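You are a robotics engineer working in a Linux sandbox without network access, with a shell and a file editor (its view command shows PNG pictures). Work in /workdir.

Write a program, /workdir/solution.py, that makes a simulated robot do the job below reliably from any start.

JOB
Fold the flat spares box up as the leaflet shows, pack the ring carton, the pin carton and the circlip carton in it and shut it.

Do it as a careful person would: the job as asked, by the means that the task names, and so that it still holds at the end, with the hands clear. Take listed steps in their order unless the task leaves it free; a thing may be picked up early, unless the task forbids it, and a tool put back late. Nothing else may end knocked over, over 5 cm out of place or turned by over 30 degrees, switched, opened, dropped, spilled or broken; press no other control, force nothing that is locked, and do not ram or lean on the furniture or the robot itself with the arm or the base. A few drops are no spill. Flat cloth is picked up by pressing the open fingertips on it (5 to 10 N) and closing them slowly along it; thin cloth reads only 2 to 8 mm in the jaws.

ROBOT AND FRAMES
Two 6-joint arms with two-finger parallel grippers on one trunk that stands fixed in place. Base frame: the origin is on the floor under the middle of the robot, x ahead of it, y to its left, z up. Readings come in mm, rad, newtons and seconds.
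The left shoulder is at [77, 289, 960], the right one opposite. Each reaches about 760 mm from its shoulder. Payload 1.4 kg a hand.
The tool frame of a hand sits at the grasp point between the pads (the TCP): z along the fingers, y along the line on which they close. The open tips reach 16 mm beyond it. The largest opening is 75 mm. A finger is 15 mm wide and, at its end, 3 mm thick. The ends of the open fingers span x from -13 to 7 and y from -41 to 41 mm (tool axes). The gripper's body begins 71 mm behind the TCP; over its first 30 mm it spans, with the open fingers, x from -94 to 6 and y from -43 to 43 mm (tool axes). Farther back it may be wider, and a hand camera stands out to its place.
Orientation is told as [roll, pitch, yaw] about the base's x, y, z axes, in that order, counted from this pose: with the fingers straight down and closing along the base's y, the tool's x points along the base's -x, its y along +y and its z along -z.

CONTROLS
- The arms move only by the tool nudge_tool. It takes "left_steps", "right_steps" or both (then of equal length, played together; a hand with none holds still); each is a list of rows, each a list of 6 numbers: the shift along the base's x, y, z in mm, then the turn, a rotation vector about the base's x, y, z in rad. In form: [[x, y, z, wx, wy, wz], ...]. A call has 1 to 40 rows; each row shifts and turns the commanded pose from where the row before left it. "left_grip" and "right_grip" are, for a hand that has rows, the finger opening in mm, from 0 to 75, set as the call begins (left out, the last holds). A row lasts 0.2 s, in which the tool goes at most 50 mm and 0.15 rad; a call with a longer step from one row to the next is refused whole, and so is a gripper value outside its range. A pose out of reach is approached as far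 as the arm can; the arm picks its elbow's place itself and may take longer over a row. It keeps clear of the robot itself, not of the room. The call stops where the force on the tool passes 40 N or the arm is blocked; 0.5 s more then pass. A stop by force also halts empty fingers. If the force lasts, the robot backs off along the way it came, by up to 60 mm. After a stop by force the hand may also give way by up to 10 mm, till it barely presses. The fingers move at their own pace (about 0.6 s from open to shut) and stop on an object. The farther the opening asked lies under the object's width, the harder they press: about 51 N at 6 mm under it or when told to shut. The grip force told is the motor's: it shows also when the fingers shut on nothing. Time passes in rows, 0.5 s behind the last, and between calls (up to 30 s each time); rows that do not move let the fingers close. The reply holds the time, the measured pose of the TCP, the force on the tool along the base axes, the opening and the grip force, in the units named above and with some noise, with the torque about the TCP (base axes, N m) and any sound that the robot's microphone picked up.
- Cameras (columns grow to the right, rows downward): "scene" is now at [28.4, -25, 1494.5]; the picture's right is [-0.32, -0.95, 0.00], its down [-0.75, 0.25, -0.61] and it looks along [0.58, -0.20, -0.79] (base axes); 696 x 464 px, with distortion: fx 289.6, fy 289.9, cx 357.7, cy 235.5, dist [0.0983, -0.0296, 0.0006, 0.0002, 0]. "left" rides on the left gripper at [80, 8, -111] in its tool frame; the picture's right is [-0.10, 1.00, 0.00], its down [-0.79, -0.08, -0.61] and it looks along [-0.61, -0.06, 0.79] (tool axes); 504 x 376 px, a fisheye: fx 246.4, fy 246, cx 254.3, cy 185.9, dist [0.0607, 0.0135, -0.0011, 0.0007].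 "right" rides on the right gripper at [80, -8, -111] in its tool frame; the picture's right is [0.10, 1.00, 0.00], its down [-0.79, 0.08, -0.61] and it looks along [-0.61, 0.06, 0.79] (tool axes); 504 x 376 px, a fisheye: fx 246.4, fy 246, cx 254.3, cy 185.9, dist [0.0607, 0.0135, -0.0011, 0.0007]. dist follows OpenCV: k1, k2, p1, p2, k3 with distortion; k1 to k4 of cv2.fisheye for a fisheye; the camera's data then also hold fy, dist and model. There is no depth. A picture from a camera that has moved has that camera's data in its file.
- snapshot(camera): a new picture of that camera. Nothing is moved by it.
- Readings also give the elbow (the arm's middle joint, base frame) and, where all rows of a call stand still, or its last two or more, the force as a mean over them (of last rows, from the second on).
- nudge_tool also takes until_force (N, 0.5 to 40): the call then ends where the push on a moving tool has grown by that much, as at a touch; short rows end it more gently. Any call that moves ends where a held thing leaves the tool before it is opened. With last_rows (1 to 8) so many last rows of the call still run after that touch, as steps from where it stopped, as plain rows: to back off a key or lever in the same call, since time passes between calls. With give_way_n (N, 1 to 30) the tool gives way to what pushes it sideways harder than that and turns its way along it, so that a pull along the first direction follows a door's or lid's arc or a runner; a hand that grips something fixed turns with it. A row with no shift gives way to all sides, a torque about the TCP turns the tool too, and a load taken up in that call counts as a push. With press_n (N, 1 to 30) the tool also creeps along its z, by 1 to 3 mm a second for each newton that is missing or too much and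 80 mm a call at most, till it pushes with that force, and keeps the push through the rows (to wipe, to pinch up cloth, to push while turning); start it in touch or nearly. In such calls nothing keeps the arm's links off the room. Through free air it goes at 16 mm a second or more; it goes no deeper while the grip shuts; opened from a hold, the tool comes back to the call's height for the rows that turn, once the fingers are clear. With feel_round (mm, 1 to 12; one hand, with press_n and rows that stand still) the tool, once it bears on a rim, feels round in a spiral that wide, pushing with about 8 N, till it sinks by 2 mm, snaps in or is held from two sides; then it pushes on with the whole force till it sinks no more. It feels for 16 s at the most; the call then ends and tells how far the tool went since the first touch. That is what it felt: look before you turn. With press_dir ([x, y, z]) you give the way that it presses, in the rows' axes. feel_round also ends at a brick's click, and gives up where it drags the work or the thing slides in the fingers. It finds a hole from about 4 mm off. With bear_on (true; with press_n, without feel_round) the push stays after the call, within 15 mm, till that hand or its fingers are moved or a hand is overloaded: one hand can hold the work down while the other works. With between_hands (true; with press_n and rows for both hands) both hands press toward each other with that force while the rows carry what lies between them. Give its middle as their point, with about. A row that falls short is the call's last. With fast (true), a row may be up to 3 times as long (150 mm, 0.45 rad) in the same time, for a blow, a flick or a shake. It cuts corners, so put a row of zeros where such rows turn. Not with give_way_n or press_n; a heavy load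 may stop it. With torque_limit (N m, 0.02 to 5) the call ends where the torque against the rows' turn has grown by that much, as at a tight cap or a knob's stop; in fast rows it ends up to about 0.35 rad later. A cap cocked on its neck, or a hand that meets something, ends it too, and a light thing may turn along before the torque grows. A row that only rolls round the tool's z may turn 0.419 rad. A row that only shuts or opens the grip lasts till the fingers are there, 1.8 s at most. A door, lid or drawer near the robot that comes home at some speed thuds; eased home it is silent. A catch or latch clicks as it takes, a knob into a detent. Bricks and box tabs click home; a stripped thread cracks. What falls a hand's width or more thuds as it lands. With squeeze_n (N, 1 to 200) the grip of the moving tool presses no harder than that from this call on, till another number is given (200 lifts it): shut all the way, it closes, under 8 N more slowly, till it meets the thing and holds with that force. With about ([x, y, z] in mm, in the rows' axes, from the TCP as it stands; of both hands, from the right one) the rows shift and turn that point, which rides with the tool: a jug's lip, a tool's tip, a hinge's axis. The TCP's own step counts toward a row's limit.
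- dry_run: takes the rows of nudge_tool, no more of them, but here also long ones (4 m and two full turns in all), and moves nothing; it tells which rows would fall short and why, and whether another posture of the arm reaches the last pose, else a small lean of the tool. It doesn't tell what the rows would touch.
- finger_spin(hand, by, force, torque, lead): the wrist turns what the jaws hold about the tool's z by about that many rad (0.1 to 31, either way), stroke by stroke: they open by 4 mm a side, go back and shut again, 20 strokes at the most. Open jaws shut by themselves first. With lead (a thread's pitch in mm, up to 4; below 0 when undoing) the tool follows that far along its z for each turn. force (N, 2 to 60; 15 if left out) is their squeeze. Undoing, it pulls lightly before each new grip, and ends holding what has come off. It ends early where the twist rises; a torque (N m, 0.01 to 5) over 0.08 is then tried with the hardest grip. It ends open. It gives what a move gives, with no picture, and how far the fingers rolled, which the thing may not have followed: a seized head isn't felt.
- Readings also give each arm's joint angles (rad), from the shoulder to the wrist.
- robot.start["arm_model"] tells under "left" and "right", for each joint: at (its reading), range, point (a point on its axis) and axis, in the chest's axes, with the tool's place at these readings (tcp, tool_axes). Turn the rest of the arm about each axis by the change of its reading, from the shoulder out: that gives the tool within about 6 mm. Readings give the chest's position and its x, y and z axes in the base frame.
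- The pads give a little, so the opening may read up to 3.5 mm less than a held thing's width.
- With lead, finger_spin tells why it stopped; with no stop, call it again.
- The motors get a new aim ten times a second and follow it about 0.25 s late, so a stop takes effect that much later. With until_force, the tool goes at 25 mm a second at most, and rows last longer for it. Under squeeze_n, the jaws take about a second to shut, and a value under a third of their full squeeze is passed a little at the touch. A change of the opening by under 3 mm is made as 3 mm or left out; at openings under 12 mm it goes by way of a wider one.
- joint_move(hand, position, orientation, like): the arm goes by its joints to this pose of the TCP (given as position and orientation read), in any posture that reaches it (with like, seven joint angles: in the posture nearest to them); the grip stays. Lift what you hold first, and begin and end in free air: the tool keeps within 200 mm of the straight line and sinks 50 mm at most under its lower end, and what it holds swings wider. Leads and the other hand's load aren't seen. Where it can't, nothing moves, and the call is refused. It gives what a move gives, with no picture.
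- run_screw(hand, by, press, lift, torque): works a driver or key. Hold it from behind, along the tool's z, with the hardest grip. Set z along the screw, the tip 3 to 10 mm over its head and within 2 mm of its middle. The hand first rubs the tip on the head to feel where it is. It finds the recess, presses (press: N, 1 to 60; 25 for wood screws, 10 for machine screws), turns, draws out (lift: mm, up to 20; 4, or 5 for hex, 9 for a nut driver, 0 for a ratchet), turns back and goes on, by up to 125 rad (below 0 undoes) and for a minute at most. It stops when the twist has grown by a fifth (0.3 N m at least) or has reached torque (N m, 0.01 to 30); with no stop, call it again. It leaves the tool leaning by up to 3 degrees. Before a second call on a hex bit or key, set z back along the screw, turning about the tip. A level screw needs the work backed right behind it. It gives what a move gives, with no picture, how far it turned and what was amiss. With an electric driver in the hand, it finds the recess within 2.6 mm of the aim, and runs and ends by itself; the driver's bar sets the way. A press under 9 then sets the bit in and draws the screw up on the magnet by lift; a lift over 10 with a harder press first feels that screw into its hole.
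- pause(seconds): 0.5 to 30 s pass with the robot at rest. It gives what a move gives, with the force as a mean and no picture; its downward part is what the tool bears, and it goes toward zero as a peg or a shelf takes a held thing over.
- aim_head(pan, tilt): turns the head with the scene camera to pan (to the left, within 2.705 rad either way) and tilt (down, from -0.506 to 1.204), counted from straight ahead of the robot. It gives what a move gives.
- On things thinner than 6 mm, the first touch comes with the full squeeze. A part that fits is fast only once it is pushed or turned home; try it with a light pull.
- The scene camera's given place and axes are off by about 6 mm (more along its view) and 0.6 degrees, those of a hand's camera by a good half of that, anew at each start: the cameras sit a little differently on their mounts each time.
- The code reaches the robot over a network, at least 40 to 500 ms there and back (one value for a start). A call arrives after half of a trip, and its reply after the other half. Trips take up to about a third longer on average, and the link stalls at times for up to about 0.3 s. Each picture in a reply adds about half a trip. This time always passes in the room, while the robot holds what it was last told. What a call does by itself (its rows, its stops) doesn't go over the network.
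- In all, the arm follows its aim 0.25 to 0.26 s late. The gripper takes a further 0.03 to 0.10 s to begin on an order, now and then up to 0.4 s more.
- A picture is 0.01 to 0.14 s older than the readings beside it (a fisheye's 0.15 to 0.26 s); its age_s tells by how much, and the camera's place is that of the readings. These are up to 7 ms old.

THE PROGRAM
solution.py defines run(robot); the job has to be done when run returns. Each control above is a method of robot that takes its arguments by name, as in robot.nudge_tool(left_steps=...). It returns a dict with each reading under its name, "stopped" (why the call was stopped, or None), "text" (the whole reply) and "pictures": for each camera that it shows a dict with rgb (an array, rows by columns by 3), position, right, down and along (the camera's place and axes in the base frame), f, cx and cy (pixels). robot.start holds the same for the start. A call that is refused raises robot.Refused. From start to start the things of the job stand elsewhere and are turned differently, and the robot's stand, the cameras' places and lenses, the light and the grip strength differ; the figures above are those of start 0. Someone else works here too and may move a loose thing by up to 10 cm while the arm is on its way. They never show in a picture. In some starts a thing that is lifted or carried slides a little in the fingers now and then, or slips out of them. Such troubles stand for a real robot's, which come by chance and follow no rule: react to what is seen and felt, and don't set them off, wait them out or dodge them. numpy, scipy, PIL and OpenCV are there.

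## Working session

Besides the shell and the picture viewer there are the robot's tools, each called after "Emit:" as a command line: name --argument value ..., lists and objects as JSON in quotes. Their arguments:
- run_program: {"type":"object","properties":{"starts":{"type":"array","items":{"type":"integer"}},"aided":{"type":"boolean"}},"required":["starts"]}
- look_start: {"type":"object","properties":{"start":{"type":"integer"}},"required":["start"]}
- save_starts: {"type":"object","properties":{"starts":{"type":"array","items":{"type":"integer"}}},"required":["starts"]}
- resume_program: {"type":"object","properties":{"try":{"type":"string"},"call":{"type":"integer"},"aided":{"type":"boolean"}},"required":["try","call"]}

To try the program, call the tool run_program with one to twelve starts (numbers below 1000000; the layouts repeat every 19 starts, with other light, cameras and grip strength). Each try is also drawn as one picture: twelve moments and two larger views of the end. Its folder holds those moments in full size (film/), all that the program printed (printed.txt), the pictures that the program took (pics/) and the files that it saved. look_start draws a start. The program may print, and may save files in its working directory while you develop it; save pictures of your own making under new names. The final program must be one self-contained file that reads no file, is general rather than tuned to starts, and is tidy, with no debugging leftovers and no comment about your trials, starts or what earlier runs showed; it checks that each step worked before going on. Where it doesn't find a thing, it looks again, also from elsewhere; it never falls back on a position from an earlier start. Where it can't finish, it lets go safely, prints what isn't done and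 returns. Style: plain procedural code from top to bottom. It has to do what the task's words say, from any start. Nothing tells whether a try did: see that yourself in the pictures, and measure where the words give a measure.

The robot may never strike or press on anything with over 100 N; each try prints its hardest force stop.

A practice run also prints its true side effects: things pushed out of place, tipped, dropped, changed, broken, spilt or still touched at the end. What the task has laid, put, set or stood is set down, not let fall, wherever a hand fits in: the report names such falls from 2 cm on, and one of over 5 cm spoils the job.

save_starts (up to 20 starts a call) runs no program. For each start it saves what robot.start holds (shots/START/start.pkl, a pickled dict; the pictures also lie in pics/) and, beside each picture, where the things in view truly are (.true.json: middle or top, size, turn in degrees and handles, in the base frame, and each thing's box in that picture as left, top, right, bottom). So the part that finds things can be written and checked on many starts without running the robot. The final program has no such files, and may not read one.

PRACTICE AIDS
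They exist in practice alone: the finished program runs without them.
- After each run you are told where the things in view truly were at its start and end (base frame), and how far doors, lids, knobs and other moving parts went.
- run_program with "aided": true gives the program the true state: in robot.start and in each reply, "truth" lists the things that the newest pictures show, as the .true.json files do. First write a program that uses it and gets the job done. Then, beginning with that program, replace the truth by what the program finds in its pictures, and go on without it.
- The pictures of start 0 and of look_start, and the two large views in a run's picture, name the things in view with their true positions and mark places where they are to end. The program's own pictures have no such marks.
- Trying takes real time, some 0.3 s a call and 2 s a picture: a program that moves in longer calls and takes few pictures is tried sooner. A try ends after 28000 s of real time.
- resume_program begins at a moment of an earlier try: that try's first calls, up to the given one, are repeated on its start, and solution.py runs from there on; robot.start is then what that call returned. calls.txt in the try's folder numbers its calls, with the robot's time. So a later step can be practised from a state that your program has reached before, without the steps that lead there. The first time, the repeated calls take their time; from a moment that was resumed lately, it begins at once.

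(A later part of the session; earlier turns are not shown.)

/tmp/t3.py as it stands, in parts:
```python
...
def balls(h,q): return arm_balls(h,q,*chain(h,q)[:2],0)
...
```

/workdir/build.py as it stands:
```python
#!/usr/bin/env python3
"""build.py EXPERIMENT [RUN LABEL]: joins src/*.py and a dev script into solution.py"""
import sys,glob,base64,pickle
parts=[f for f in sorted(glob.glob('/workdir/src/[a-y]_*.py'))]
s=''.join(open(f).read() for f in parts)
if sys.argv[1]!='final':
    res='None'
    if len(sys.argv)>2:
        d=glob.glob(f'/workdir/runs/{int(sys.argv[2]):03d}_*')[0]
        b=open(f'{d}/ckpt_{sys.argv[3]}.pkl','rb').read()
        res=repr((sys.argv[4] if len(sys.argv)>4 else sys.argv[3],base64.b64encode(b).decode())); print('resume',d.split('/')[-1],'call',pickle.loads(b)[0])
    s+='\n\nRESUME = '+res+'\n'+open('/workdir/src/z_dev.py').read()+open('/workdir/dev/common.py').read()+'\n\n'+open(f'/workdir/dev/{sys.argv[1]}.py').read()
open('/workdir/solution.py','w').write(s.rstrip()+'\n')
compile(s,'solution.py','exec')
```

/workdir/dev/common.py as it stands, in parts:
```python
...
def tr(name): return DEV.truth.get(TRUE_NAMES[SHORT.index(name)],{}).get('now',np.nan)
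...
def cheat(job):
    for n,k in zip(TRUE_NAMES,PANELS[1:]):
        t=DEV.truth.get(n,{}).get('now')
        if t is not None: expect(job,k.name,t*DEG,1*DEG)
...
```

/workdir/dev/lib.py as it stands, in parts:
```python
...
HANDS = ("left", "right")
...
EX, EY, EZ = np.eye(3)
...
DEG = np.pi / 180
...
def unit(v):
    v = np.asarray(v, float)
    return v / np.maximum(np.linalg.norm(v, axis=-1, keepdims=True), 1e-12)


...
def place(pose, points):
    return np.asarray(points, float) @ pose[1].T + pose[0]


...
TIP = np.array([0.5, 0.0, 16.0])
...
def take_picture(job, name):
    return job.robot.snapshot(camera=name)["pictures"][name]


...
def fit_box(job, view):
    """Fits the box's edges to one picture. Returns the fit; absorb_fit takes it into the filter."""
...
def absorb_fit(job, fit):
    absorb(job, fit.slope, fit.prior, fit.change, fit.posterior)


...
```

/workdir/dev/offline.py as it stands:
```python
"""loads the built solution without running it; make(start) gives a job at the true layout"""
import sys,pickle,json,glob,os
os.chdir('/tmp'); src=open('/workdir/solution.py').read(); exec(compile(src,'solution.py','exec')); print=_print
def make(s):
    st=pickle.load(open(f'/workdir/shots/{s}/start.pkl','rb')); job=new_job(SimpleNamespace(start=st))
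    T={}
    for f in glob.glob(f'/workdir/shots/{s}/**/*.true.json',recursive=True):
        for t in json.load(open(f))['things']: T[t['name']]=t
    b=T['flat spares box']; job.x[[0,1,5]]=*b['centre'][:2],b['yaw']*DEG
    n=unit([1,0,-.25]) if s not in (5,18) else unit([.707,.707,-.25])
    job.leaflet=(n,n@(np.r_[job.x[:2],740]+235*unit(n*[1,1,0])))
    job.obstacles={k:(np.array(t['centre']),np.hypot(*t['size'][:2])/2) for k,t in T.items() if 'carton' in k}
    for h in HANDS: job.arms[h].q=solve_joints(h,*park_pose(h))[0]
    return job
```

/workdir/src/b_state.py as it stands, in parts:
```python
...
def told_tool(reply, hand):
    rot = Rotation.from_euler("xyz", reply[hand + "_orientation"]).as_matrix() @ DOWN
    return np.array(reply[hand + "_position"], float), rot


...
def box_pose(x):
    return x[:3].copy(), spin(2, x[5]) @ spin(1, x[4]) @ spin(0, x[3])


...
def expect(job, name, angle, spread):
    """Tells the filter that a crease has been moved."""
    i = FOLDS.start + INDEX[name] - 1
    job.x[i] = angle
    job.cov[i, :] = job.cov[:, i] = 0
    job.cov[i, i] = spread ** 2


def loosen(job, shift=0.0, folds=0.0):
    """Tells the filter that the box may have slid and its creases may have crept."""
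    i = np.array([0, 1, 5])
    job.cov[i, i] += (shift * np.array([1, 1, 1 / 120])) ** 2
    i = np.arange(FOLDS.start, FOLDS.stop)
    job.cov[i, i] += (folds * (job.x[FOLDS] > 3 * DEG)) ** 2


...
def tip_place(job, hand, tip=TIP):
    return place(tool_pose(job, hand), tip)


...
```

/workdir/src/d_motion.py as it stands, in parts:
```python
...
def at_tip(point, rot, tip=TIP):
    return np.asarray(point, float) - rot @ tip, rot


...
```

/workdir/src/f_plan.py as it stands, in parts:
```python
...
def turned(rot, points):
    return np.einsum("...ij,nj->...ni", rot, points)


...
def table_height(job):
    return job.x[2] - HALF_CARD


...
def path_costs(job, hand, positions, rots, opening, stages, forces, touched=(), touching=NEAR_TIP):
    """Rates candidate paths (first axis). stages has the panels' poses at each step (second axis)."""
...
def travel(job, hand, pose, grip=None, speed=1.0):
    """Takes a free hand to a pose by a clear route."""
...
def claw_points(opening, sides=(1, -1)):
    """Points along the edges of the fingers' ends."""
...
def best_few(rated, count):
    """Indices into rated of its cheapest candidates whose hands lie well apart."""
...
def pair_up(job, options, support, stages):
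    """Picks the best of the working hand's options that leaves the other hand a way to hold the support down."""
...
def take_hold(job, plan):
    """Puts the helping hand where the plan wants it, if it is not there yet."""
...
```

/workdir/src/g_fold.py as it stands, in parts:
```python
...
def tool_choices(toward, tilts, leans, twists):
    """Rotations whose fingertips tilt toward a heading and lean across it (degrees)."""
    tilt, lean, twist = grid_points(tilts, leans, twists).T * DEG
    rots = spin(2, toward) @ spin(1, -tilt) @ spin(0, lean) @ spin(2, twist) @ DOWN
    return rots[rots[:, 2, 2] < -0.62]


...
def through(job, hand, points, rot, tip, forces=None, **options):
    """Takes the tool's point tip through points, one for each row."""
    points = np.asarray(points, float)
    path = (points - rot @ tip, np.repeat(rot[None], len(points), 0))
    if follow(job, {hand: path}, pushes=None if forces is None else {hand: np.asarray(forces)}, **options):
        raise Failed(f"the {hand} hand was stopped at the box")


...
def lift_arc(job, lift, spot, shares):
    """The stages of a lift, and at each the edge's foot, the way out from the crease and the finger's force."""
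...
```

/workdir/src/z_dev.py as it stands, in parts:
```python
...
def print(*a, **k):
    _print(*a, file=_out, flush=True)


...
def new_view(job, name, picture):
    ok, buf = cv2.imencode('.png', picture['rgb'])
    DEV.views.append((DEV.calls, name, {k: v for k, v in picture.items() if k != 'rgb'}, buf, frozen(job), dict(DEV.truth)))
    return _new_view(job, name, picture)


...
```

Emit:
run_program --starts '[4,6,13,2]' --aided true

```text
start 4: the program ran to its end; ended at 109 s after 45 calls; force stops 0; side effects: kit box is still touched; picture: runs/026_start4/film.png
truly, at the start (base frame, mm): flat spares box middle [372.0, 136.0, 741.0], turned 2.0 degrees; ring carton middle [448.0, -132.0, 749.0], turned 167.0 degrees; flat spares box inside top [372.0, 137.0, 743.0], turned 2.0 degrees; pin carton middle [535.0, -189.0, 750.0], turned -83.0 degrees; circlip carton middle [525.0, -75.0, 749.0], turned -74.0 degrees; flat spares box left side middle [251.0, 132.0, 741.0], turned to 0.0 degrees (shut 90.0, open 0.0); flat spares box left front ear middle [255.0, 34.0, 741.0], turned to -0.0 degrees (shut 90.0, open 0.0); flat spares box front wall middle [375.0, 40.0, 741.0], turned to -0.0 degrees (shut 90.0, open 0.0); flat spares box wall top middle [376.0, 13.0, 741.0], turned to -0.0 degrees (shut 90.0, open 0.0); flat spares box inner wall middle [377.0, -14.0, 741.0], turned to -0.0 degrees (shut 90.0, open 0.0); flat spares box left back ear middle [248.0, 227.0, 741.0], turned to 0.0 degrees (shut 90.0, open 0.0); flat spares box back wall middle [369.0, 231.0, 741.0], turned to -0.0 degrees (shut 90.0, open 0.0); flat spares box right side middle [492.0, 140.0, 741.0], turned to 0.0 degrees (shut 90.0, open 0.0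); flat spares box right front ear middle [496.0, 42.0, 741.0], turned to -0.0 degrees (shut 90.0, open 0.0); flat spares box right back ear middle [489.0, 235.0, 741.0], turned to 0.0 degrees (shut 90.0, open 0.0); flat spares box left lid wing middle [255.0, 321.0, 741.0], turned to 0.0 degrees (shut 90.0, open 0.0)
truly, at the end (base frame, mm): flat spares box middle [371.0, 135.0, 741.0], turned 2.0 degrees; ring carton middle [448.0, -132.0, 749.0], turned 167.0 degrees; flat spares box inside top [371.0, 137.0, 743.0], turned 2.0 degrees; pin carton middle [535.0, -189.0, 750.0], turned -83.0 degrees; circlip carton middle [525.0, -75.0, 749.0], turned -74.0 degrees; flat spares box right side middle [491.0, 138.0, 743.0], turned to 3.4 degrees (shut 90.0, open 0.0); flat spares box front wall middle [374.0, 39.0, 742.0], turned to 0.0 degrees (shut 90.0, open 0.0); flat spares box back wall middle [368.0, 231.0, 742.0], turned to 0.0 degrees (shut 90.0, open 0.0); flat spares box wall top middle [374.0, 12.0, 742.0], turned to -0.0 degrees (shut 90.0, open 0.0); flat spares box left side middle [251.0, 131.0, 748.0], turned to 15.6 degrees (shut 90.0, open 0.0); flat spares box right front ear middle [494.0, 41.0, 743.0], turned to 0.0 degrees (shut 90.0, open 0.0); flat spares box right back ear middle [488.0, 233.0, 743.0], turned to 0.0 degrees (shut 90.0, open 0.0); flat spares box inner wall middle [375.0, -15.0, 742.0], turned to -0.0 degrees (shut 90.0, open 0.0); flat spares box left front ear middle [254.0, 34.0, 748.0], turned to 0.0 degrees (shut 90.0, open 0.0); flat spares box left back ear middle [248.0, 226.0, 748.0], turned to 0.0 degrees (shut 90.0, open 0.0); leaflet middle [722.0, 171.0, 873.0], turned -91.0 degrees
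truly, parts that move: flat spares box left side turns from 90 (shut) to 0 (open) degrees: 0 at the start, 0 to 39.6 on the way, 15.6 at the end; flat spares box left front ear turns from 90 (shut) to 0 (open) degrees: -0 at the start, -0 to -0 on the way, 0 at the end; flat spares box front wall turns from 90 (shut) to 0 (open) degrees: -0 at the start, -0 to -0 on the way, 0 at the end; flat spares box wall top turns from 90 (shut) to 0 (open) degrees: -0 at the start, -0 to -0 on the way, -0 at the end; flat spares box inner wall turns from 90 (shut) to 0 (open) degrees: -0 at the start, -0 to -0 on the way, -0 at the end; flat spares box left back ear turns from 90 (shut) to 0 (open) degrees: 0 at the start, 0 to 0 on the way, 0 at the end; flat spares box back wall turns from 90 (shut) to 0 (open) degrees: -0 at the start, -0 to -0 on the way, 0 at the end; flat spares box right side turns from 90 (shut) to 0 (open) degrees: 0 at the start, 0 to 18.5 on the way, 3.4 at the end

start 6: the program ran to its end; ended at 106 s after 45 calls; force stops 0; side effects: kit box is still touched; picture: runs/026_start6/film.png
truly, at the start (base frame, mm): flat spares box middle [428.0, 58.0, 741.0], turned -3.0 degrees; ring carton middle [625.0, -138.0, 749.0], turned -59.0 degrees; flat spares box inside top [428.0, 59.0, 743.0], turned -3.0 degrees; pin carton middle [462.0, -198.0, 750.0], turned 113.0 degrees; circlip carton middle [343.0, -167.0, 749.0], turned 13.0 degrees; flat spares box inner wall middle [421.0, -92.0, 741.0], turned to -0.0 degrees (shut 90.0, open 0.0); flat spares box wall top middle [422.0, -66.0, 741.0], turned to -0.0 degrees (shut 90.0, open 0.0); flat spares box left front ear middle [303.0, -34.0, 741.0], turned to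 -0.0 degrees (shut 90.0, open 0.0); flat spares box front wall middle [423.0, -38.0, 741.0], turned to -0.0 degrees (shut 90.0, open 0.0); flat spares box left side middle [308.0, 63.0, 741.0], turned to 0.0 degrees (shut 90.0, open 0.0); flat spares box left back ear middle [312.0, 158.0, 741.0], turned to 0.0 degrees (shut 90.0, open 0.0); flat spares box left lid wing middle [327.0, 252.0, 741.0], turned to 0.0 degrees (shut 90.0, open 0.0); flat spares box right front ear middle [544.0, -46.0, 741.0], turned to -0.0 degrees (shut 90.0, open 0.0); flat spares box back wall middle [433.0, 153.0, 741.0], turned to -0.0 degrees (shut 90.0, open 0.0); flat spares box lid middle [437.0, 244.0, 741.0], turned to -0.0 degrees (shut 90.0, open 0.0); flat spares box right side middle [549.0, 52.0, 741.0], turned to 0.0 degrees (shut 90.0, open 0.0)
truly, at the end (base frame, mm): flat spares box middle [427.0, 59.0, 741.0], turned -3.0 degrees; ring carton middle [625.0, -138.0, 749.0], turned -59.0 degrees; flat spares box inside top [427.0, 60.0, 743.0], turned -3.0 degrees; pin carton middle [462.0, -198.0, 750.0], turned 113.0 degrees; circlip carton middle [343.0, -167.0, 749.0], turned 13.0 degrees; flat spares box right side middle [548.0, 52.0, 744.0], turned to 5.2 degrees (shut 90.0, open 0.0); flat spares box back wall middle [432.0, 154.0, 741.0], turned to 0.0 degrees (shut 90.0, open 0.0); flat spares box left side middle [308.0, 65.0, 748.0], turned to 16.5 degrees (shut 90.0, open 0.0); flat spares box right back ear middle [552.0, 148.0, 744.0], turned to 0.0 degrees (shut 90.0, open 0.0); flat spares box left back ear middle [313.0, 160.0, 748.0], turned to 0.0 degrees (shut 90.0, open 0.0); flat spares box front wall middle [422.0, -37.0, 742.0], turned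 to 0.0 degrees (shut 90.0, open 0.0); flat spares box left front ear middle [303.0, -33.0, 748.0], turned to 0.0 degrees (shut 90.0, open 0.0); flat spares box right front ear middle [543.0, -45.0, 744.0], turned to 0.0 degrees (shut 90.0, open 0.0); flat spares box wall top middle [421.0, -64.0, 742.0], turned to 0.0 degrees (shut 90.0, open 0.0); flat spares box lid middle [437.0, 245.0, 742.0], turned to -0.0 degrees (shut 90.0, open 0.0); flat spares box inner wall middle [420.0, -91.0, 742.0], turned to 0.0 degrees (shut 90.0, open 0.0)
truly, parts that move: flat spares box inner wall turns from 90 (shut) to 0 (open) degrees: -0 at the start, -0 to -0 on the way, 0 at the end; flat spares box wall top turns from 90 (shut) to 0 (open) degrees: -0 at the start, -0 to -0 on the way, 0 at the end; flat spares box left front ear turns from 90 (shut) to 0 (open) degrees: -0 at the start, -0 to -0 on the way, 0 at the end; flat spares box front wall turns from 90 (shut) to 0 (open) degrees: -0 at the start, -0 to -0 on the way, 0 at the end; flat spares box left side turns from 90 (shut) to 0 (open) degrees: 0 at the start, 0 to 39.3 on the way, 16.5 at the end; flat spares box left back ear turns from 90 (shut) to 0 (open) degrees: 0 at the start, 0 to 0 on the way, 0 at the end; flat spares box left lid wing turns from 90 (shut) to 0 (open) degrees: 0 at the start, 0 to 0 on the way, 0 at the end; flat spares box right front ear turns from 90 (shut) to 0 (open) degrees: -0 at the start, -0 to -0 on the way, 0 at the end

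start 13: the program ran to its end; ended at 102 s after 34 calls; force stops 0; side effects: kit box is still touched; picture: runs/026_start13/film.png
truly, at the start (base frame, mm): flat spares box middle [459.0, 157.0, 741.0], turned 20.0 degrees; ring carton middle [509.0, -105.0, 749.0], turned 111.0 degrees; flat spares box inside top [458.0, 159.0, 743.0], turned 20.0 degrees; pin carton middle [408.0, -192.0, 750.0], turned -41.0 degrees; circlip carton middle [630.0, -114.0, 749.0], turned -91.0 degrees; flat spares box left side middle [345.0, 117.0, 741.0], turned to 0.0 degrees (shut 90.0, open 0.0); flat spares box left back ear middle [313.0, 207.0, 741.0], turned to 0.0 degrees (shut 90.0, open 0.0); flat spares box left front ear middle [378.0, 25.0, 741.0], turned to -0.0 degrees (shut 90.0, open 0.0); flat spares box left lid wing middle [292.0, 299.0, 741.0], turned to 0.0 degrees (shut 90.0, open 0.0); flat spares box inner wall middle [509.0, 16.0, 741.0], turned to -0.0 degrees (shut 90.0, open 0.0); flat spares box wall top middle [500.0, 41.0, 741.0], turned to -0.0 degrees (shut 90.0, open 0.0); flat spares box back wall middle [427.0, 247.0, 741.0], turned to -0.0 degrees (shut 90.0, open 0.0); flat spares box front wall middle [491.0, 67.0, 741.0], turned to -0.0 degrees (shut 90.0, open 0.0); flat spares box lid middle [396.0, 333.0, 741.0], turned to -0.0 degrees (shut 90.0, open 0.0); flat spares box right side middle [573.0, 198.0, 741.0], turned to 0.0 degrees (shut 90.0, open 0.0); flat spares box lid flap middle [368.0, 414.0, 741.0], turned to 0.0 degrees (shut 90.0, open 0.0)
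truly, at the end (base frame, mm): flat spares box middle [459.0, 157.0, 741.0], turned 20.0 degrees; ring carton middle [509.0, -105.0, 749.0], turned 111.0 degrees; flat spares box inside top [458.0, 159.0, 743.0], turned 20.0 degrees; pin carton middle [408.0, -192.0, 750.0], turned -41.0 degrees; circlip carton middle [630.0, -114.0, 749.0], turned -91.0 degrees; flat spares box left side middle [345.0, 117.0, 742.0], turned to 0.0 degrees (shut 90.0, open 0.0); flat spares box front wall middle [491.0, 67.0, 742.0], turned to 0.0 degrees (shut 90.0, open 0.0); flat spares box back wall middle [427.0, 248.0, 742.0], turned to 0.0 degrees (shut 90.0, open 0.0); flat spares box wall top middle [500.0, 41.0, 742.0], turned to -0.0 degrees (shut 90.0, open 0.0); flat spares box left front ear middle [378.0, 25.0, 742.0], turned to 0.0 degrees (shut 90.0, open 0.0); flat spares box left back ear middle [313.0, 207.0, 742.0], turned to 0.0 degrees (shut 90.0, open 0.0); flat spares box inner wall middle [509.0, 16.0, 742.0], turned to -0.0 degrees (shut 90.0, open 0.0); flat spares box right side middle [573.0, 198.0, 742.0], turned to 0.0 degrees (shut 90.0, open 0.0); flat spares box right front ear middle [605.0, 106.0, 742.0], turned to 0.0 degrees (shut 90.0, open 0.0); flat spares box right back ear middle [540.0, 287.0, 742.0], turned to 0.0 degrees (shut 90.0, open 0.0); flat spares box lid middle [396.0, 333.0, 742.0], turned to -0.0 degrees (shut 90.0, open 0.0)
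truly, parts that move: flat spares box left side turns from 90 (shut) to 0 (open) degrees: 0 at the start, 0 to 0 on the way, 0 at the end; flat spares box left back ear turns from 90 (shut) to 0 (open) degrees: 0 at the start, 0 to 0 on the way, 0 at the end; flat spares box left front ear turns from 90 (shut) to 0 (open) degrees: -0 at the start, -0 to -0 on the way, 0 at the end; flat spares box left lid wing turns from 90 (shut) to 0 (open) degrees: 0 at the start, 0 to 0 on the way, -0 at the end; flat spares box inner wall turns from 90 (shut) to 0 (open) degrees: -0 at the start, -0 to -0 on the way, -0 at the end; flat spares box wall top turns from 90 (shut) to 0 (open) degrees: -0 at the start, -0 to -0 on the way, -0 at the end; flat spares box back wall turns from 90 (shut) to 0 (open) degrees: -0 at the start, -0 to -0 on the way, 0 at the end; flat spares box front wall turns from 90 (shut) to 0 (open) degrees: -0 at the start, -0 to -0 on the way, 0 at the end

start 2: the program ran to its end; ended at 107 s after 42 calls; force stops 0; side effects: kit box is still touched; picture: runs/026_start2/film.png
truly, at the start (base frame, mm): flat spares box middle [437.0, 122.0, 741.0], turned 14.0 degrees; ring carton middle [409.0, -154.0, 749.0], turned -121.0 degrees; flat spares box inside top [437.0, 124.0, 743.0], turned 14.0 degrees; pin carton middle [487.0, -105.0, 750.0], turned 123.0 degrees; circlip carton middle [289.0, -77.0, 749.0], turned 168.0 degrees; flat spares box left back ear middle [297.0, 184.0, 741.0], turned to 0.0 degrees (shut 90.0, open 0.0); flat spares box back wall middle [413.0, 215.0, 741.0], turned to -0.0 degrees (shut 90.0, open 0.0); flat spares box left side middle [320.0, 92.0, 741.0], turned to 0.0 degrees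 (shut 90.0, open 0.0); flat spares box left lid wing middle [283.0, 278.0, 741.0], turned to 0.0 degrees (shut 90.0, open 0.0); flat spares box lid middle [391.0, 302.0, 741.0], turned to -0.0 degrees (shut 90.0, open 0.0); flat spares box left front ear middle [344.0, -2.0, 741.0], turned to -0.0 degrees (shut 90.0, open 0.0); flat spares box front wall middle [461.0, 29.0, 741.0], turned to -0.0 degrees (shut 90.0, open 0.0); flat spares box inner wall middle [474.0, -23.0, 741.0], turned to -0.0 degrees (shut 90.0, open 0.0); flat spares box right back ear middle [530.0, 244.0, 741.0], turned to 0.0 degrees (shut 90.0, open 0.0); flat spares box wall top middle [468.0, 3.0, 741.0], turned to -0.0 degrees (shut 90.0, open 0.0); flat spares box right side middle [554.0, 152.0, 741.0], turned to 0.0 degrees (shut 90.0, open 0.0)
truly, at the end (base frame, mm): flat spares box middle [438.0, 122.0, 741.0], turned 14.0 degrees; ring carton middle [409.0, -154.0, 749.0], turned -121.0 degrees; flat spares box inside top [437.0, 124.0, 743.0], turned 14.0 degrees; pin carton middle [487.0, -105.0, 750.0], turned 123.0 degrees; circlip carton middle [289.0, -77.0, 749.0], turned 168.0 degrees; flat spares box back wall middle [414.0, 215.0, 742.0], turned to 0.0 degrees (shut 90.0, open 0.0); flat spares box left side middle [321.0, 92.0, 742.0], turned to 0.0 degrees (shut 90.0, open 0.0); leaflet middle [727.0, 213.0, 873.0], turned -91.0 degrees; flat spares box left back ear middle [297.0, 184.0, 742.0], turned to 0.2 degrees (shut 90.0, open 0.0); flat spares box front wall middle [462.0, 30.0, 742.0], turned to 0.0 degrees (shut 90.0, open 0.0); flat spares box right side middle [555.0, 152.0, 742.0], turned to 0.9 degrees (shut 90.0, open 0.0); flat spares box right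 back ear middle [531.0, 245.0, 742.0], turned to 0.2 degrees (shut 90.0, open 0.0); flat spares box left front ear middle [345.0, -2.0, 742.0], turned to 0.0 degrees (shut 90.0, open 0.0); flat spares box wall top middle [468.0, 3.0, 742.0], turned to -0.0 degrees (shut 90.0, open 0.0); flat spares box lid middle [391.0, 303.0, 742.0], turned to -0.1 degrees (shut 90.0, open 0.0); flat spares box left lid wing middle [284.0, 278.0, 742.0], turned to -0.0 degrees (shut 90.0, open 0.0)
truly, parts that move: flat spares box left back ear turns from 90 (shut) to 0 (open) degrees: 0 at the start, 0 to 0.2 on the way, 0.2 at the end; flat spares box back wall turns from 90 (shut) to 0 (open) degrees: -0 at the start, -0 to 0.1 on the way, 0 at the end; flat spares box left side turns from 90 (shut) to 0 (open) degrees: 0 at the start, 0 to 0 on the way, 0 at the end; flat spares box left lid wing turns from 90 (shut) to 0 (open) degrees: 0 at the start, 0 to 0 on the way, -0 at the end; flat spares box lid turns from 90 (shut) to 0 (open) degrees: -0 at the start, -0.1 to -0 on the way, -0.1 at the end; flat spares box left front ear turns from 90 (shut) to 0 (open) degrees: -0 at the start, -0 to -0 on the way, 0 at the end; flat spares box front wall turns from 90 (shut) to 0 (open) degrees: -0 at the start, -0 to -0 on the way, 0 at the end; flat spares box inner wall turns from 90 (shut) to 0 (open) degrees: -0 at the start, -0 to -0 on the way, -0 at the end
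```

```bash
cd /workdir; for r in 026 027 028 029; do ./p $r; done
```

```text
/workdir/runs/026_start6
--- survey at call 0, clock 0
--- sides at call 21, clock 44
   plan left cost 0.09 total 0.62 at [-144.6    0. ] z [ 12. -50. -86.] x [  7.  87. -50.] hold [32.  0.] [  8.  45. -89.]
  25 l 0.94/83 box 425 57 746.8 y-3.7 (428 58 y-3) 
   over 0 down: out 29.9 up -16.2 contact out -1.8 up -23.2 | 12: 10.4 (r 50.7 a 8.5 s -1.0) | 25: 20.8 (r 49.7 a 18.8 s -2.1) | 45: 39.3 (r 49.3 a 38.2 s -2.0)
  32 l 0.97/82 box 426 58 747.0 y-2.8 (429 58 y-3) s- 17
   plan left cost 0.33 total 0.99 at [144.6  40. ] z [ 13. -26. -96.] x [ -4. -97.  26.] hold [-32.  40.] [ 26.  29. -92.]
  38 l 0.98/58 box 429 55 747.1 y-3.3 (429 58 y-3) s- 17
   over 19 down: out 6.7 up 4.2 contact out -0.5 up 3.3 | 12: 10.7 (r 49.0 a 11.2 s 0.4) | 25: 18.1 (r 47.6 a 19.1 s 1.2) | 45: 5.2 (r 25.4 a 166.1 s 0.7)
  45 l 0.98/64 box 428 58 746.8 y-3.1 (427 59 y-3) s- 16 s+ 5
--- end at call 45, clock 106


ls: cannot access '/workdir/runs/027*': No such file or directory
grep: /out.txt: No such file or directory
ls: cannot access '/workdir/runs/028*': No such file or directory
grep: /out.txt: No such file or directory
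ls: cannot access '/workdir/runs/029*': No such file or directory
grep: /out.txt: No such file or directory
```

```bash
cd /workdir; cat > p <<'E'
#!/bin/bash
n=${1:-$(ls /workdir/runs | tail -1 | cut -c1-3)}
for d in /workdir/runs/${n}*; do echo "== $(basename $d)"; grep -v '^$' $d/out.txt | grep -E "${3:-.}" | cut -c1-${2:-230}; done
E
./p 026_start4; ./p 026_start13; ./p 026_start2
```

```text
== 026_start4
--- survey at call 0, clock 0
--- sides at call 21, clock 46
   plan left cost 0.73 total 1.41 at [-144.6    0. ] z [-24. -50. -83.] x [-14.  87. -48.] hold [32.  0.] [ -5.  67. -74.]
  25 l 0.94/75 box 376 126 742.4 y0.5 (372 136 y2) 
   over 27 down: out 12.7 up -7.9 contact out 5.8 up -8.7 | 12: 11.7 (r 46.6 a 11.7 s 0.2) | 25: 22.3 (r 45.9 a 22.4 s -0.5) | 45: 39.6 (r 46.0 a 41.0 s -0.6)
  32 l 0.97/85 box 377 126 742.3 y1.5 (372 136 y2) s- 16
   plan left cost 0.08 total 0.70 at [144.6   0. ] z [  0. -26. -97.] x [  0.  97. -26.] hold [0. 0.] [ 43.  15. -89.]
  38 l 0.95/64 box 379 123 742.6 y0.4 (371 135 y2) s- 16
   over 9 down: out 6.5 up 5.6 contact out 1.4 up 4.8 | 12: 12.0 (r 48.6 a 11.9 s -1.4) | 25: 18.5 (r 49.7 a 18.6 s -1.5) | 45: 3.4 (r 33.6 a 150.5 s 9.7)
  45 l 0.97/88 box 378 123 742.3 y1.0 (371 135 y2) s- 16 s+ 3
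--- end at call 45, clock 108
== 026_start13
--- survey at call 0, clock 0
--- sides at call 21, clock 55
   plan right cost 0.09 total 0.55 at [-144.6    0. ] z [ 12.  50. -86.] x [  7. -87. -50.] hold [32.  0.] [ -1. -31. -95.]
  25 r 0.98/141 box 466 162 743.6 y20.6 (459 157 y20) 
   over 1 down: out 9.1 up 2.2 contact out -34.7 up 7.0 | 12: -0.0 (r 56.5 a 110.0 s -5.7)
  30 r 0.97/160 box 466 162 743.6 y20.7 (459 157 y20) 
   plan left cost 0.25 total 0.80 at [144.6   0. ] z [  0. -50. -87.] x [  0.  87. -50.] hold [-32.   0.] [ 34.  18. -92.]
   [34] stopped in row 7 (right hand): the arm was blocked (hand on something outside); the commanded pose is now the measured one
Traceback (most recent call last):
  File "solution.py", line 1639, in sides
    steplift(job,SimpleNamespace(crease=name,panel=name,spots=spots,rise=45*DEG,support='floor'))
    ~~~~~~~~^^^^^^^^^^^^^^^^^^^^^^^^^^^^^^^^^^^^^^^^^^^^^^^^^^^^^^^^^^^^^^^^^^^^^^^^^^^^^^^^^^^^^
  File "solution.py", line 1615, in steplift
    take_hold(job,plan)
    ~~~~~~~~~^^^^^^^^^^
  File "solution.py", line 1259, in take_hold
    press_down(job, helper, plan.spot, plan.hold_rot)
    ~~~~~~~~~~^^^^^^^^^^^^^^^^^^^^^^^^^^^^^^^^^^^^^^^
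  File "solution.py", line 1246, in press_down
    raise Failed(f"the {hand} hand could not hold the box down")
<run_path>.Failed: the right hand could not hold the box down
== 026_start2
--- survey at call 0, clock 0
--- sides at call 21, clock 48
   plan right cost 0.09 total 0.54 at [-144.6    0. ] z [ 12.  50. -86.] x [  7. -87. -50.] hold [32.  0.] [ -1. -31. -95.]
  25 r 0.90/132 box 442 114 741.2 y13.6 (437 122 y14) 
   over 1 down: out 12.6 up 0.6 contact out 6.8 up -0.6 | 12: 0.0 (r 33.8 a 87.9 s -6.5)
  30 r 0.99/155 box 444 113 741.2 y13.0 (438 122 y14) 
   plan left cost 0.21 total 0.87 at [144.6  40. ] z [  0. -50. -87.] x [  0.  87. -50.] hold [-32.  40.] [ 32.  22. -92.]
  36 l 0.96/68 box 448 112 741.3 y12.4 (438 122 y14) 
   over 11 down: out 3.3 up 3.4 contact out -1.8 up 2.9 | 12: 12.1 (r 48.5 a 11.8 s 0.8) | 25: 0.9 (r 13.5 a 128.2 s 1.9)
  42 l 0.08/6 box 448 112 741.3 y12.4 (438 122 y14) 
--- end at call 42, clock 107
```

```bash
cd /workdir; cat > dev/calls.py <<'E'
"""calls.py RUN FROM TO: readings per call"""
exec(open('/workdir/dev/offline.py').read())
d=glob.glob(f'/workdir/runs/{sys.argv[1]}*')[0]
log,views=pickle.load(open(d+'/log.pkl','rb'))
for c,n,kw,r in log:
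    if not int(sys.argv[2])<=c<=int(sys.argv[3]): continue
    b=[t for t in r.get('truth',[]) if t['name']=='flat spares box']
    if n=='snapshot':
        print(c,'snap',kw['camera'],b and (b[0]['centre'],b[0]['yaw'])); continue
    s='%d %s t%.1f'%(c,n[:5],r['clock'])
    for h in HANDS:
        s+=' | %s%d %s F%s'%(h[0],len(kw.get(h+'_steps',[])),place(told_tool(r,h),TIP).round(1),np.round(r[h+'_wrist_force']).astype(int))
    print(s,b and (b[0]['centre'],b[0]['yaw']),r['stopped'] or '')
    if len(sys.argv)>4:
        for h in HANDS:
            if h+'_steps' in kw: print(np.array(kw[h+'_steps'])*[1,1,1,100,100,100])
E
python3 dev/calls.py 026_start13 33 34 v | tail -12;  python3 dev/calls.py 026_start13 22 29; grep -l blocked runs/*/out.txt
```

```text
 [  4.2   0.6  -0.6   0.4   0.6  -5. ]
 [  3.9   0.5  -0.6   0.4   0.5  -4.6]
 [  3.6   0.4  -0.5   0.4   0.5  -4.2]
 [  3.3   0.3  -0.5   0.4   0.4  -3.7]]
34 nudge t102.2 | l0 [287.7 449.1 967.2] F[1 1 0] | r7 [436.2 134.2 734.6] F[5 4 2] ([459.0, 157.0, 741.0], 20.0) stopped in row 7 (right hand): the arm was blocked (hand on something outside); the commanded pose is now the measured one
[[ -4.3   3.2 -12.2   1.8   1.3   1.2]
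 [  0.4  -0.2  -6.5   0.7  -0.2  -0.3]
 [ -4.7  -7.  -16.4  -2.3   1.6  -0.3]
 [-10.7 -14.2 -19.   -5.9   3.6   0.1]
 [ -9.8 -12.8 -15.6  -5.2   3.2   0.2]
 [-10.2 -13.2 -14.7  -5.1   3.2   0.3]
 [-21.4 -27.4 -26.3 -10.3   6.4   0.9]]
22 nudge t63.2 | l18 [490.6 160.8 764. ] F[-8  3  1] | r0 [ 276.5 -448.6  965.3] F[ 5 -2  1] ([459.0, 157.0, 741.0], 20.0) 
23 nudge t65.7 | l6 [488.8 164.9 740.3] F[ 2 -1 20] | r0 [ 276.3 -448.6  965.2] F[ 5 -2  1] ([459.0, 157.0, 741.0], 20.0) 
24 nudge t73.0 | l0 [488.8 164.9 740.2] F[-1  0 21] | r31 [312.7  98.7 759.2] F[-5 -6  2] ([459.0, 157.0, 741.0], 20.0) 
25 snap right ([459.0, 157.0, 741.0], 20.0)
26 nudge t76.0 | l0 [488.9 164.9 740.2] F[ 0 -1 20] | r6 [313.8  96.  735.8] F[ 1  1 13] ([459.0, 157.0, 741.0], 20.0) 
27 nudge t78.8 | l0 [488.8 164.9 740.2] F[ 0  0 20] | r9 [360.5 105.1 741.4] F[-5 -5  2] ([459.0, 157.0, 741.0], 20.0) 
28 nudge t81.2 | l0 [488.8 164.9 740.2] F[ 1  0 20] | r7 [422.2 135.3 793. ] F[ 0  2 -3] ([459.0, 157.0, 741.0], 20.0) 
29 nudge t83.8 | l0 [488.7 164.9 740.2] F[ 1 -1 20] | r8 [304.2  92.  784.2] F[ 1 -1  2] ([459.0, 157.0, 741.0], 20.0) 
runs/026_start13/out.txt
```

```bash
cd /workdir; cat > dev/x6.py <<'E'
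def contact2(rots,opening,inward):
    P=claw_points(opening); points=turned(rots,P)
    h=points[...,2]-points[...,2].min(1,keepdims=True); lead=points@inward
    low=P[points[...,2].argmin(1)]; side=np.sign(low[:,1]+1e-9)
    same=(np.sign(P[None,:,1]+1e-9)==side[:,None])|(opening==0)
    other=np.where(same,np.inf,h).min(1)
    pick=np.where((h<=3)&same,lead,-np.inf).argmax(1); rows=np.arange(len(rots))
    tips=np.einsum("nji,nj->ni",rots,points[rows,pick]-h[rows,pick,None]*EZ)
    return tips,other,-side*(rots[:,:,1]@inward),rots[:,:,0]@inward
def trials(job):
    job.leaflet=(unit([1,0,-.25]),unit([1,0,-.25])@[job.x[0]+290,0,740]); job.random=np.random.default_rng(0); job.variety=0
    name='side+'; spot=np.array([144.6,20]); hand='left'
    lift=SimpleNamespace(crease=name,panel=name,rise=10*DEG,support='floor')
    for kind,opening,wpad,wx,wtilt in (('back',0,1,0,0),('+x',0,0,1,0),('-x',0,0,-1,0),('pad',60,1,0,6),('pad+x',60,.6,.8,0),('pad-x',60,.6,-.8,0),('open+x',60,0,1,0),('open-x',60,0,-1,0),('pad+x over',60,.6,.8,-18),('back over',0,1,0,-18),('back under',0,1,0,14)):
        stages,points,ways,forces=lift_arc(job,lift,spot,[0,0,1]); points[0]+=12*ways[0]+20*EZ; forces[0]=0
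        ch=tool_choices(np.pi+job.x[5],[wtilt],np.arange(-45,46,7.5),np.arange(0,360,10))
        tips,other,pad,xf=contact2(ch,opening,-ways[0])
        if opening==0: pad=np.abs(pad)
        miss=np.hypot(pad-wpad,xf-wx); keep=(other>5.5)&(miss<.3)
        ch,tips,miss,pad,xf=ch[keep],tips[keep],miss[keep],pad[keep],xf[keep]
        if not len(ch): print(kind,'none'); continue
        rots=np.repeat(ch[:,None],3,1); pos=points-np.einsum("nkij,nj->nki",rots,tips)
        r=path_costs(job,hand,pos,rots,opening,stages,forces,[name]); r.costs+=1.5*(1+ch[r.keep,2,2])+3*miss[r.keep]
        opts=[SimpleNamespace(hand=hand,cost=r.costs[i],balls=r.balls[i],aimed=r.aimed[i],rot=ch[r.keep[i]],tip=tips[r.keep[i]],at=spot,points=points[1:],forces=forces[1:],pad=pad[r.keep[i]],xf=xf[r.keep[i]]) for i in best_few(r,5)]
        try: p=pair_up(job,opts,'floor',stages[1:])
        except Failed: print(kind,'no plan'); continue
        B=box_pose(job.x)[1]; s='%-11s z%s pad %.1f x %.1f'%(kind,(B.T@p.rot[:,2]*100).round(),p.pad,p.xf)
        take_hold(job,p); rot,tip=p.rot,p.tip
        travel(job,hand,at_tip(points[0],rot,tip),opening); pic=take_picture(job,hand); cheat(job); loosen(job,2.5); absorb_fit(job,fit_box(job,new_view(job,hand,pic))); expect(job,name,0,.01)
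        _,points,ways,forces=lift_arc(job,lift,spot,[0,.3,.65,1])
        out=unit(ways[0]*[1,1,0]); foot=np.r_[points[0,:2],table_height(job)]
        through(job,hand,[foot+a*out+b*EZ for a,b in ((9,12),(7,5),(7,0),(7,0),(7,0))],rot,tip,[-b*EZ for b in (0,0,1,3,5)],rest=1)
        m=tip_place(job,hand,tip)-points[0]; s+=' down %.1f %.1f'%(m@out,m[2]); foot[2]+=m[2]
        through(job,hand,[foot+a*out for a in (5,2,0,0,0,0)],rot,tip,[-a*out-b*EZ for a,b in ((1,5),(2,5),(3,5),(5,5),(7,5),(8,4))],rest=1)
        miss=tip_place(job,hand,tip)-points[0]; s+=' contact %.1f %.1f |'%(miss@out,miss[2])
        ups=unit(np.cross(np.cross(ways,EZ),ways)); F=2.2*np.array([0,.3,.65,1])[:,None]*ups
        through(job,hand,points+miss,rot,tip,F-8*ways,rest=1); s+=' 8:%.1f'%tr('s+')
        for T in (6,5,4,3,2.2,1.5,.8,0,-.7):
            if tr('s+')<2: break
            through(job,hand,points[-1:]+miss,rot,tip,F[-1:]-T*ways[-1],rest=1); s+=' %g:%.1f'%(T,tr('s+'))
        print(s)
        here=tip_place(job,hand,tip)
        through(job,hand,[here+5*EZ+s*(foot+14*out-here)*[1,1,0] for s in (.1,.5,1)]+[foot+14*out+25*EZ],rot,tip,free=True)
DEV_STEPS=[('survey',survey),('sides',trials)]
E
./build.py x6 16 sides
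```

```text
resume 016_start4 call 21
```

Emit:
resume_program --try "016_start4" --call 21 --aided true

```text
start 4: the program ran to its end; ended at 229 s after 93 calls; force stops 0; side effects: kit box is still touched; picture: runs/027_start4/film.png
truly, at the start (base frame, mm): flat spares box middle [372.0, 136.0, 741.0], turned 2.0 degrees; ring carton middle [448.0, -132.0, 749.0], turned 167.0 degrees; flat spares box inside top [372.0, 137.0, 743.0], turned 2.0 degrees; pin carton middle [535.0, -189.0, 750.0], turned -83.0 degrees; circlip carton middle [525.0, -75.0, 749.0], turned -74.0 degrees; flat spares box left side middle [251.0, 132.0, 741.0], turned to 0.0 degrees (shut 90.0, open 0.0); flat spares box left front ear middle [255.0, 34.0, 741.0], turned to -0.0 degrees (shut 90.0, open 0.0); flat spares box front wall middle [375.0, 40.0, 741.0], turned to -0.0 degrees (shut 90.0, open 0.0); flat spares box wall top middle [376.0, 13.0, 741.0], turned to -0.0 degrees (shut 90.0, open 0.0); flat spares box inner wall middle [377.0, -14.0, 741.0], turned to -0.0 degrees (shut 90.0, open 0.0); flat spares box left back ear middle [248.0, 227.0, 741.0], turned to 0.0 degrees (shut 90.0, open 0.0); flat spares box back wall middle [369.0, 231.0, 741.0], turned to -0.0 degrees (shut 90.0, open 0.0); flat spares box right side middle [492.0, 140.0, 741.0], turned to 0.0 degrees (shut 90.0, open 0.0); flat spares box right front ear middle [496.0, 42.0, 741.0], turned to -0.0 degrees (shut 90.0, open 0.0); flat spares box right back ear middle [489.0, 235.0, 741.0], turned to 0.0 degrees (shut 90.0, open 0.0); flat spares box left lid wing middle [255.0, 321.0, 741.0], turned to 0.0 degrees (shut 90.0, open 0.0)
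truly, at the end (base frame, mm): flat spares box middle [371.0, 136.0, 741.0], turned 2.0 degrees; ring carton middle [448.0, -132.0, 749.0], turned 167.0 degrees; flat spares box inside top [370.0, 138.0, 743.0], turned 2.0 degrees; pin carton middle [535.0, -189.0, 750.0], turned -83.0 degrees; circlip carton middle [525.0, -75.0, 749.0], turned -74.0 degrees; flat spares box front wall middle [374.0, 40.0, 741.0], turned to -0.0 degrees (shut 90.0, open 0.0); flat spares box right side middle [491.0, 141.0, 741.0], turned to -0.0 degrees (shut 90.0, open 0.0); flat spares box wall top middle [376.0, 13.0, 742.0], turned to -0.0 degrees (shut 90.0, open 0.0); flat spares box back wall middle [367.0, 232.0, 741.0], turned to 0.0 degrees (shut 90.0, open 0.0); flat spares box left side middle [250.0, 131.0, 742.0], turned to 0.0 degrees (shut 90.0, open 0.0); flat spares box right back ear middle [487.0, 236.0, 742.0], turned to 0.0 degrees (shut 90.0, open 0.0); flat spares box inner wall middle [377.0, -14.0, 741.0], turned to 0.0 degrees (shut 90.0, open 0.0); flat spares box left front ear middle [254.0, 34.0, 742.0], turned to -0.0 degrees (shut 90.0, open 0.0); flat spares box right front ear middle [495.0, 44.0, 742.0], turned to 0.0 degrees (shut 90.0, open 0.0); leaflet middle [722.0, 171.0, 873.0], turned -91.0 degrees; flat spares box left back ear middle [246.0, 226.0, 742.0], turned to 0.0 degrees (shut 90.0, open 0.0)
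truly, parts that move: flat spares box left side turns from 90 (shut) to 0 (open) degrees: 0 at the start, 0 to 0 on the way, 0 at the end; flat spares box left front ear turns from 90 (shut) to 0 (open) degrees: -0 at the start, -0 to -0 on the way, -0 at the end; flat spares box front wall turns from 90 (shut) to 0 (open) degrees: -0 at the start, -0 to -0 on the way, -0 at the end; flat spares box wall top turns from 90 (shut) to 0 (open) degrees: -0 at the start, -0 to -0 on the way, -0 at the end; flat spares box inner wall turns from 90 (shut) to 0 (open) degrees: -0 at the start, -0 to -0 on the way, 0 at the end; flat spares box left back ear turns from 90 (shut) to 0 (open) degrees: 0 at the start, 0 to 0 on the way, 0 at the end; flat spares box back wall turns from 90 (shut) to 0 (open) degrees: -0 at the start, -0 to -0 on the way, 0 at the end; flat spares box right side turns from 90 (shut) to 0 (open) degrees: 0 at the start, 0 to 9.7 on the way, -0 at the end
```

```bash
cd /workdir; ./p
```

```text
== 027_start4
--- sides at call 21, clock 46
back        z[  0. -26. -97.] pad 1.0 x 0.0 down 4.4 3.9 contact -0.2 4.2 | 8:8.8 6:9.4 5:9.4 4:0.2
+x          z[  0. -50. -87.] pad 0.0 x 1.0 down 8.4 1.0 contact -0.1 1.9 | 8:7.2 6:0.3
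-x no plan
pad         z[-10. -26. -96.] pad 1.0 x -0.0 down 5.5 2.7 contact 1.7 3.4 | 8:7.9 6:8.3 5:9.4 4:8.6 3:8.5 2.2:7.8 1.5:0.3
pad+x       z[  0. -61. -79.] pad 0.6 x 0.8 down 5.7 2.7 contact 1.5 2.9 | 8:7.6 6:9.5 5:8.0 4:8.3 3:0.1
pad-x       z[  0.  38. -92.] pad 0.6 x -0.8 down 6.1 3.0 contact 0.8 3.8 | 8:7.3 6:9.7 5:8.5 4:8.1 3:0.1
open+x      z[  0. -61. -79.] pad 0.0 x 1.0 down 7.7 2.7 contact -0.7 3.1 | 8:6.1 6:7.9 5:8.2 4:8.6 3:0.2
open-x no plan
pad+x over  z[ 29. -38. -88.] pad 0.6 x 0.8 down 6.4 5.9 contact 6.1 7.3 | 8:8.4 6:8.5 5:8.6 4:8.6 3:0.3
back over   z[ 31.  -0. -95.] pad 1.0 x -0.0 down 5.3 3.8 contact 1.7 5.2 | 8:9.2 6:9.3 5:-0.0
back under  z[-21. -50. -84.] pad 1.0 x -0.1 down 9.5 2.9 contact -4.1 4.2 | 8:9.3 6:9.3 5:-0.0
--- end at call 114, clock 229
```

```bash
cd /workdir; ls -t pics | head -50 | tr '\n' ' '
```

```text
m1.png tops.png 
```

```bash
cd /workdir; ls runs; ls runs/001*/ runs/001*/pics | head -60 | tr '\n' ' '; ls /tmp/*.png | head -40
```

```text
002_start0
003_start4
004_start4
005_start0
006_start7
007_start4
008_start4
009_start4
010_start4
011_start4
012_start4
013_start4
014_start4
015_start4
016_start4
017_start4
018_start4
019_start4
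020_start4
021_start4
022_start4
023_start4
024_start4
025_start4
026_start13
026_start2
026_start4
026_start6
027_start4
/tmp/m.png
/tmp/m0.png
/tmp/m12.png
/tmp/m18.png
/tmp/m6.pngls: cannot access 'runs/001*/': No such file or directory
ls: cannot access 'runs/001*/pics': No such file or directory
```

```bash
cd /workdir; for r in 002_start0 003_start4 004_start4 005_start0 006_start7; do echo $r $(ls runs/$r/pics | grep png | wc -l); done; python3 - <<'E'
import cv2,glob,numpy as np
fs=sorted(glob.glob('/workdir/runs/002_start0/pics/*.png'))[:24]
ims=[]
for f in fs:
    im=cv2.resize(cv2.imread(f),(252,188)); cv2.putText(im,f.split('/')[-1][:-4],(2,12),0,.45,(0,255,255),1); ims.append(im)
while len(ims)%6: ims.append(ims[0]*0)
cv2.imwrite('/workdir/pics/m1.png',np.vstack([np.hstack(ims[i:i+6]) for i in range(0,len(ims),6)]))
E
```

```text
002_start0 12
003_start4 4
004_start4 47
005_start0 22
006_start7 3
```

View /workdir/pics/m1.png

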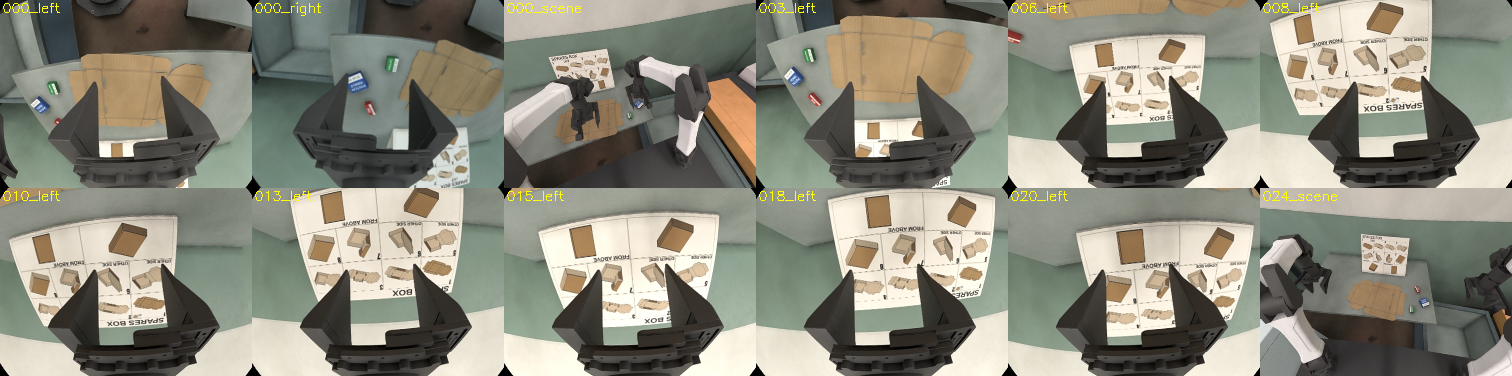

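```bash
cd /workdir; python3 - <<'E'
import cv2,glob,numpy as np
a=cv2.rotate(cv2.imread('/workdir/runs/002_start0/pics/013_left.png')[0:260,70:440],cv2.ROTATE_180)
b=cv2.imread('/workdir/runs/002_start0/pics/024_scene.png')[100:360,190:560]
cv2.imwrite('/workdir/pics/m1.png',np.hstack([cv2.resize(a,None,fx=2.6,fy=2.6,interpolation=cv2.INTER_CUBIC),cv2.resize(b,None,fx=2.6,fy=2.6,interpolation=cv2.INTER_CUBIC)[:,:760]]))
E
```

```text
(no output)
```

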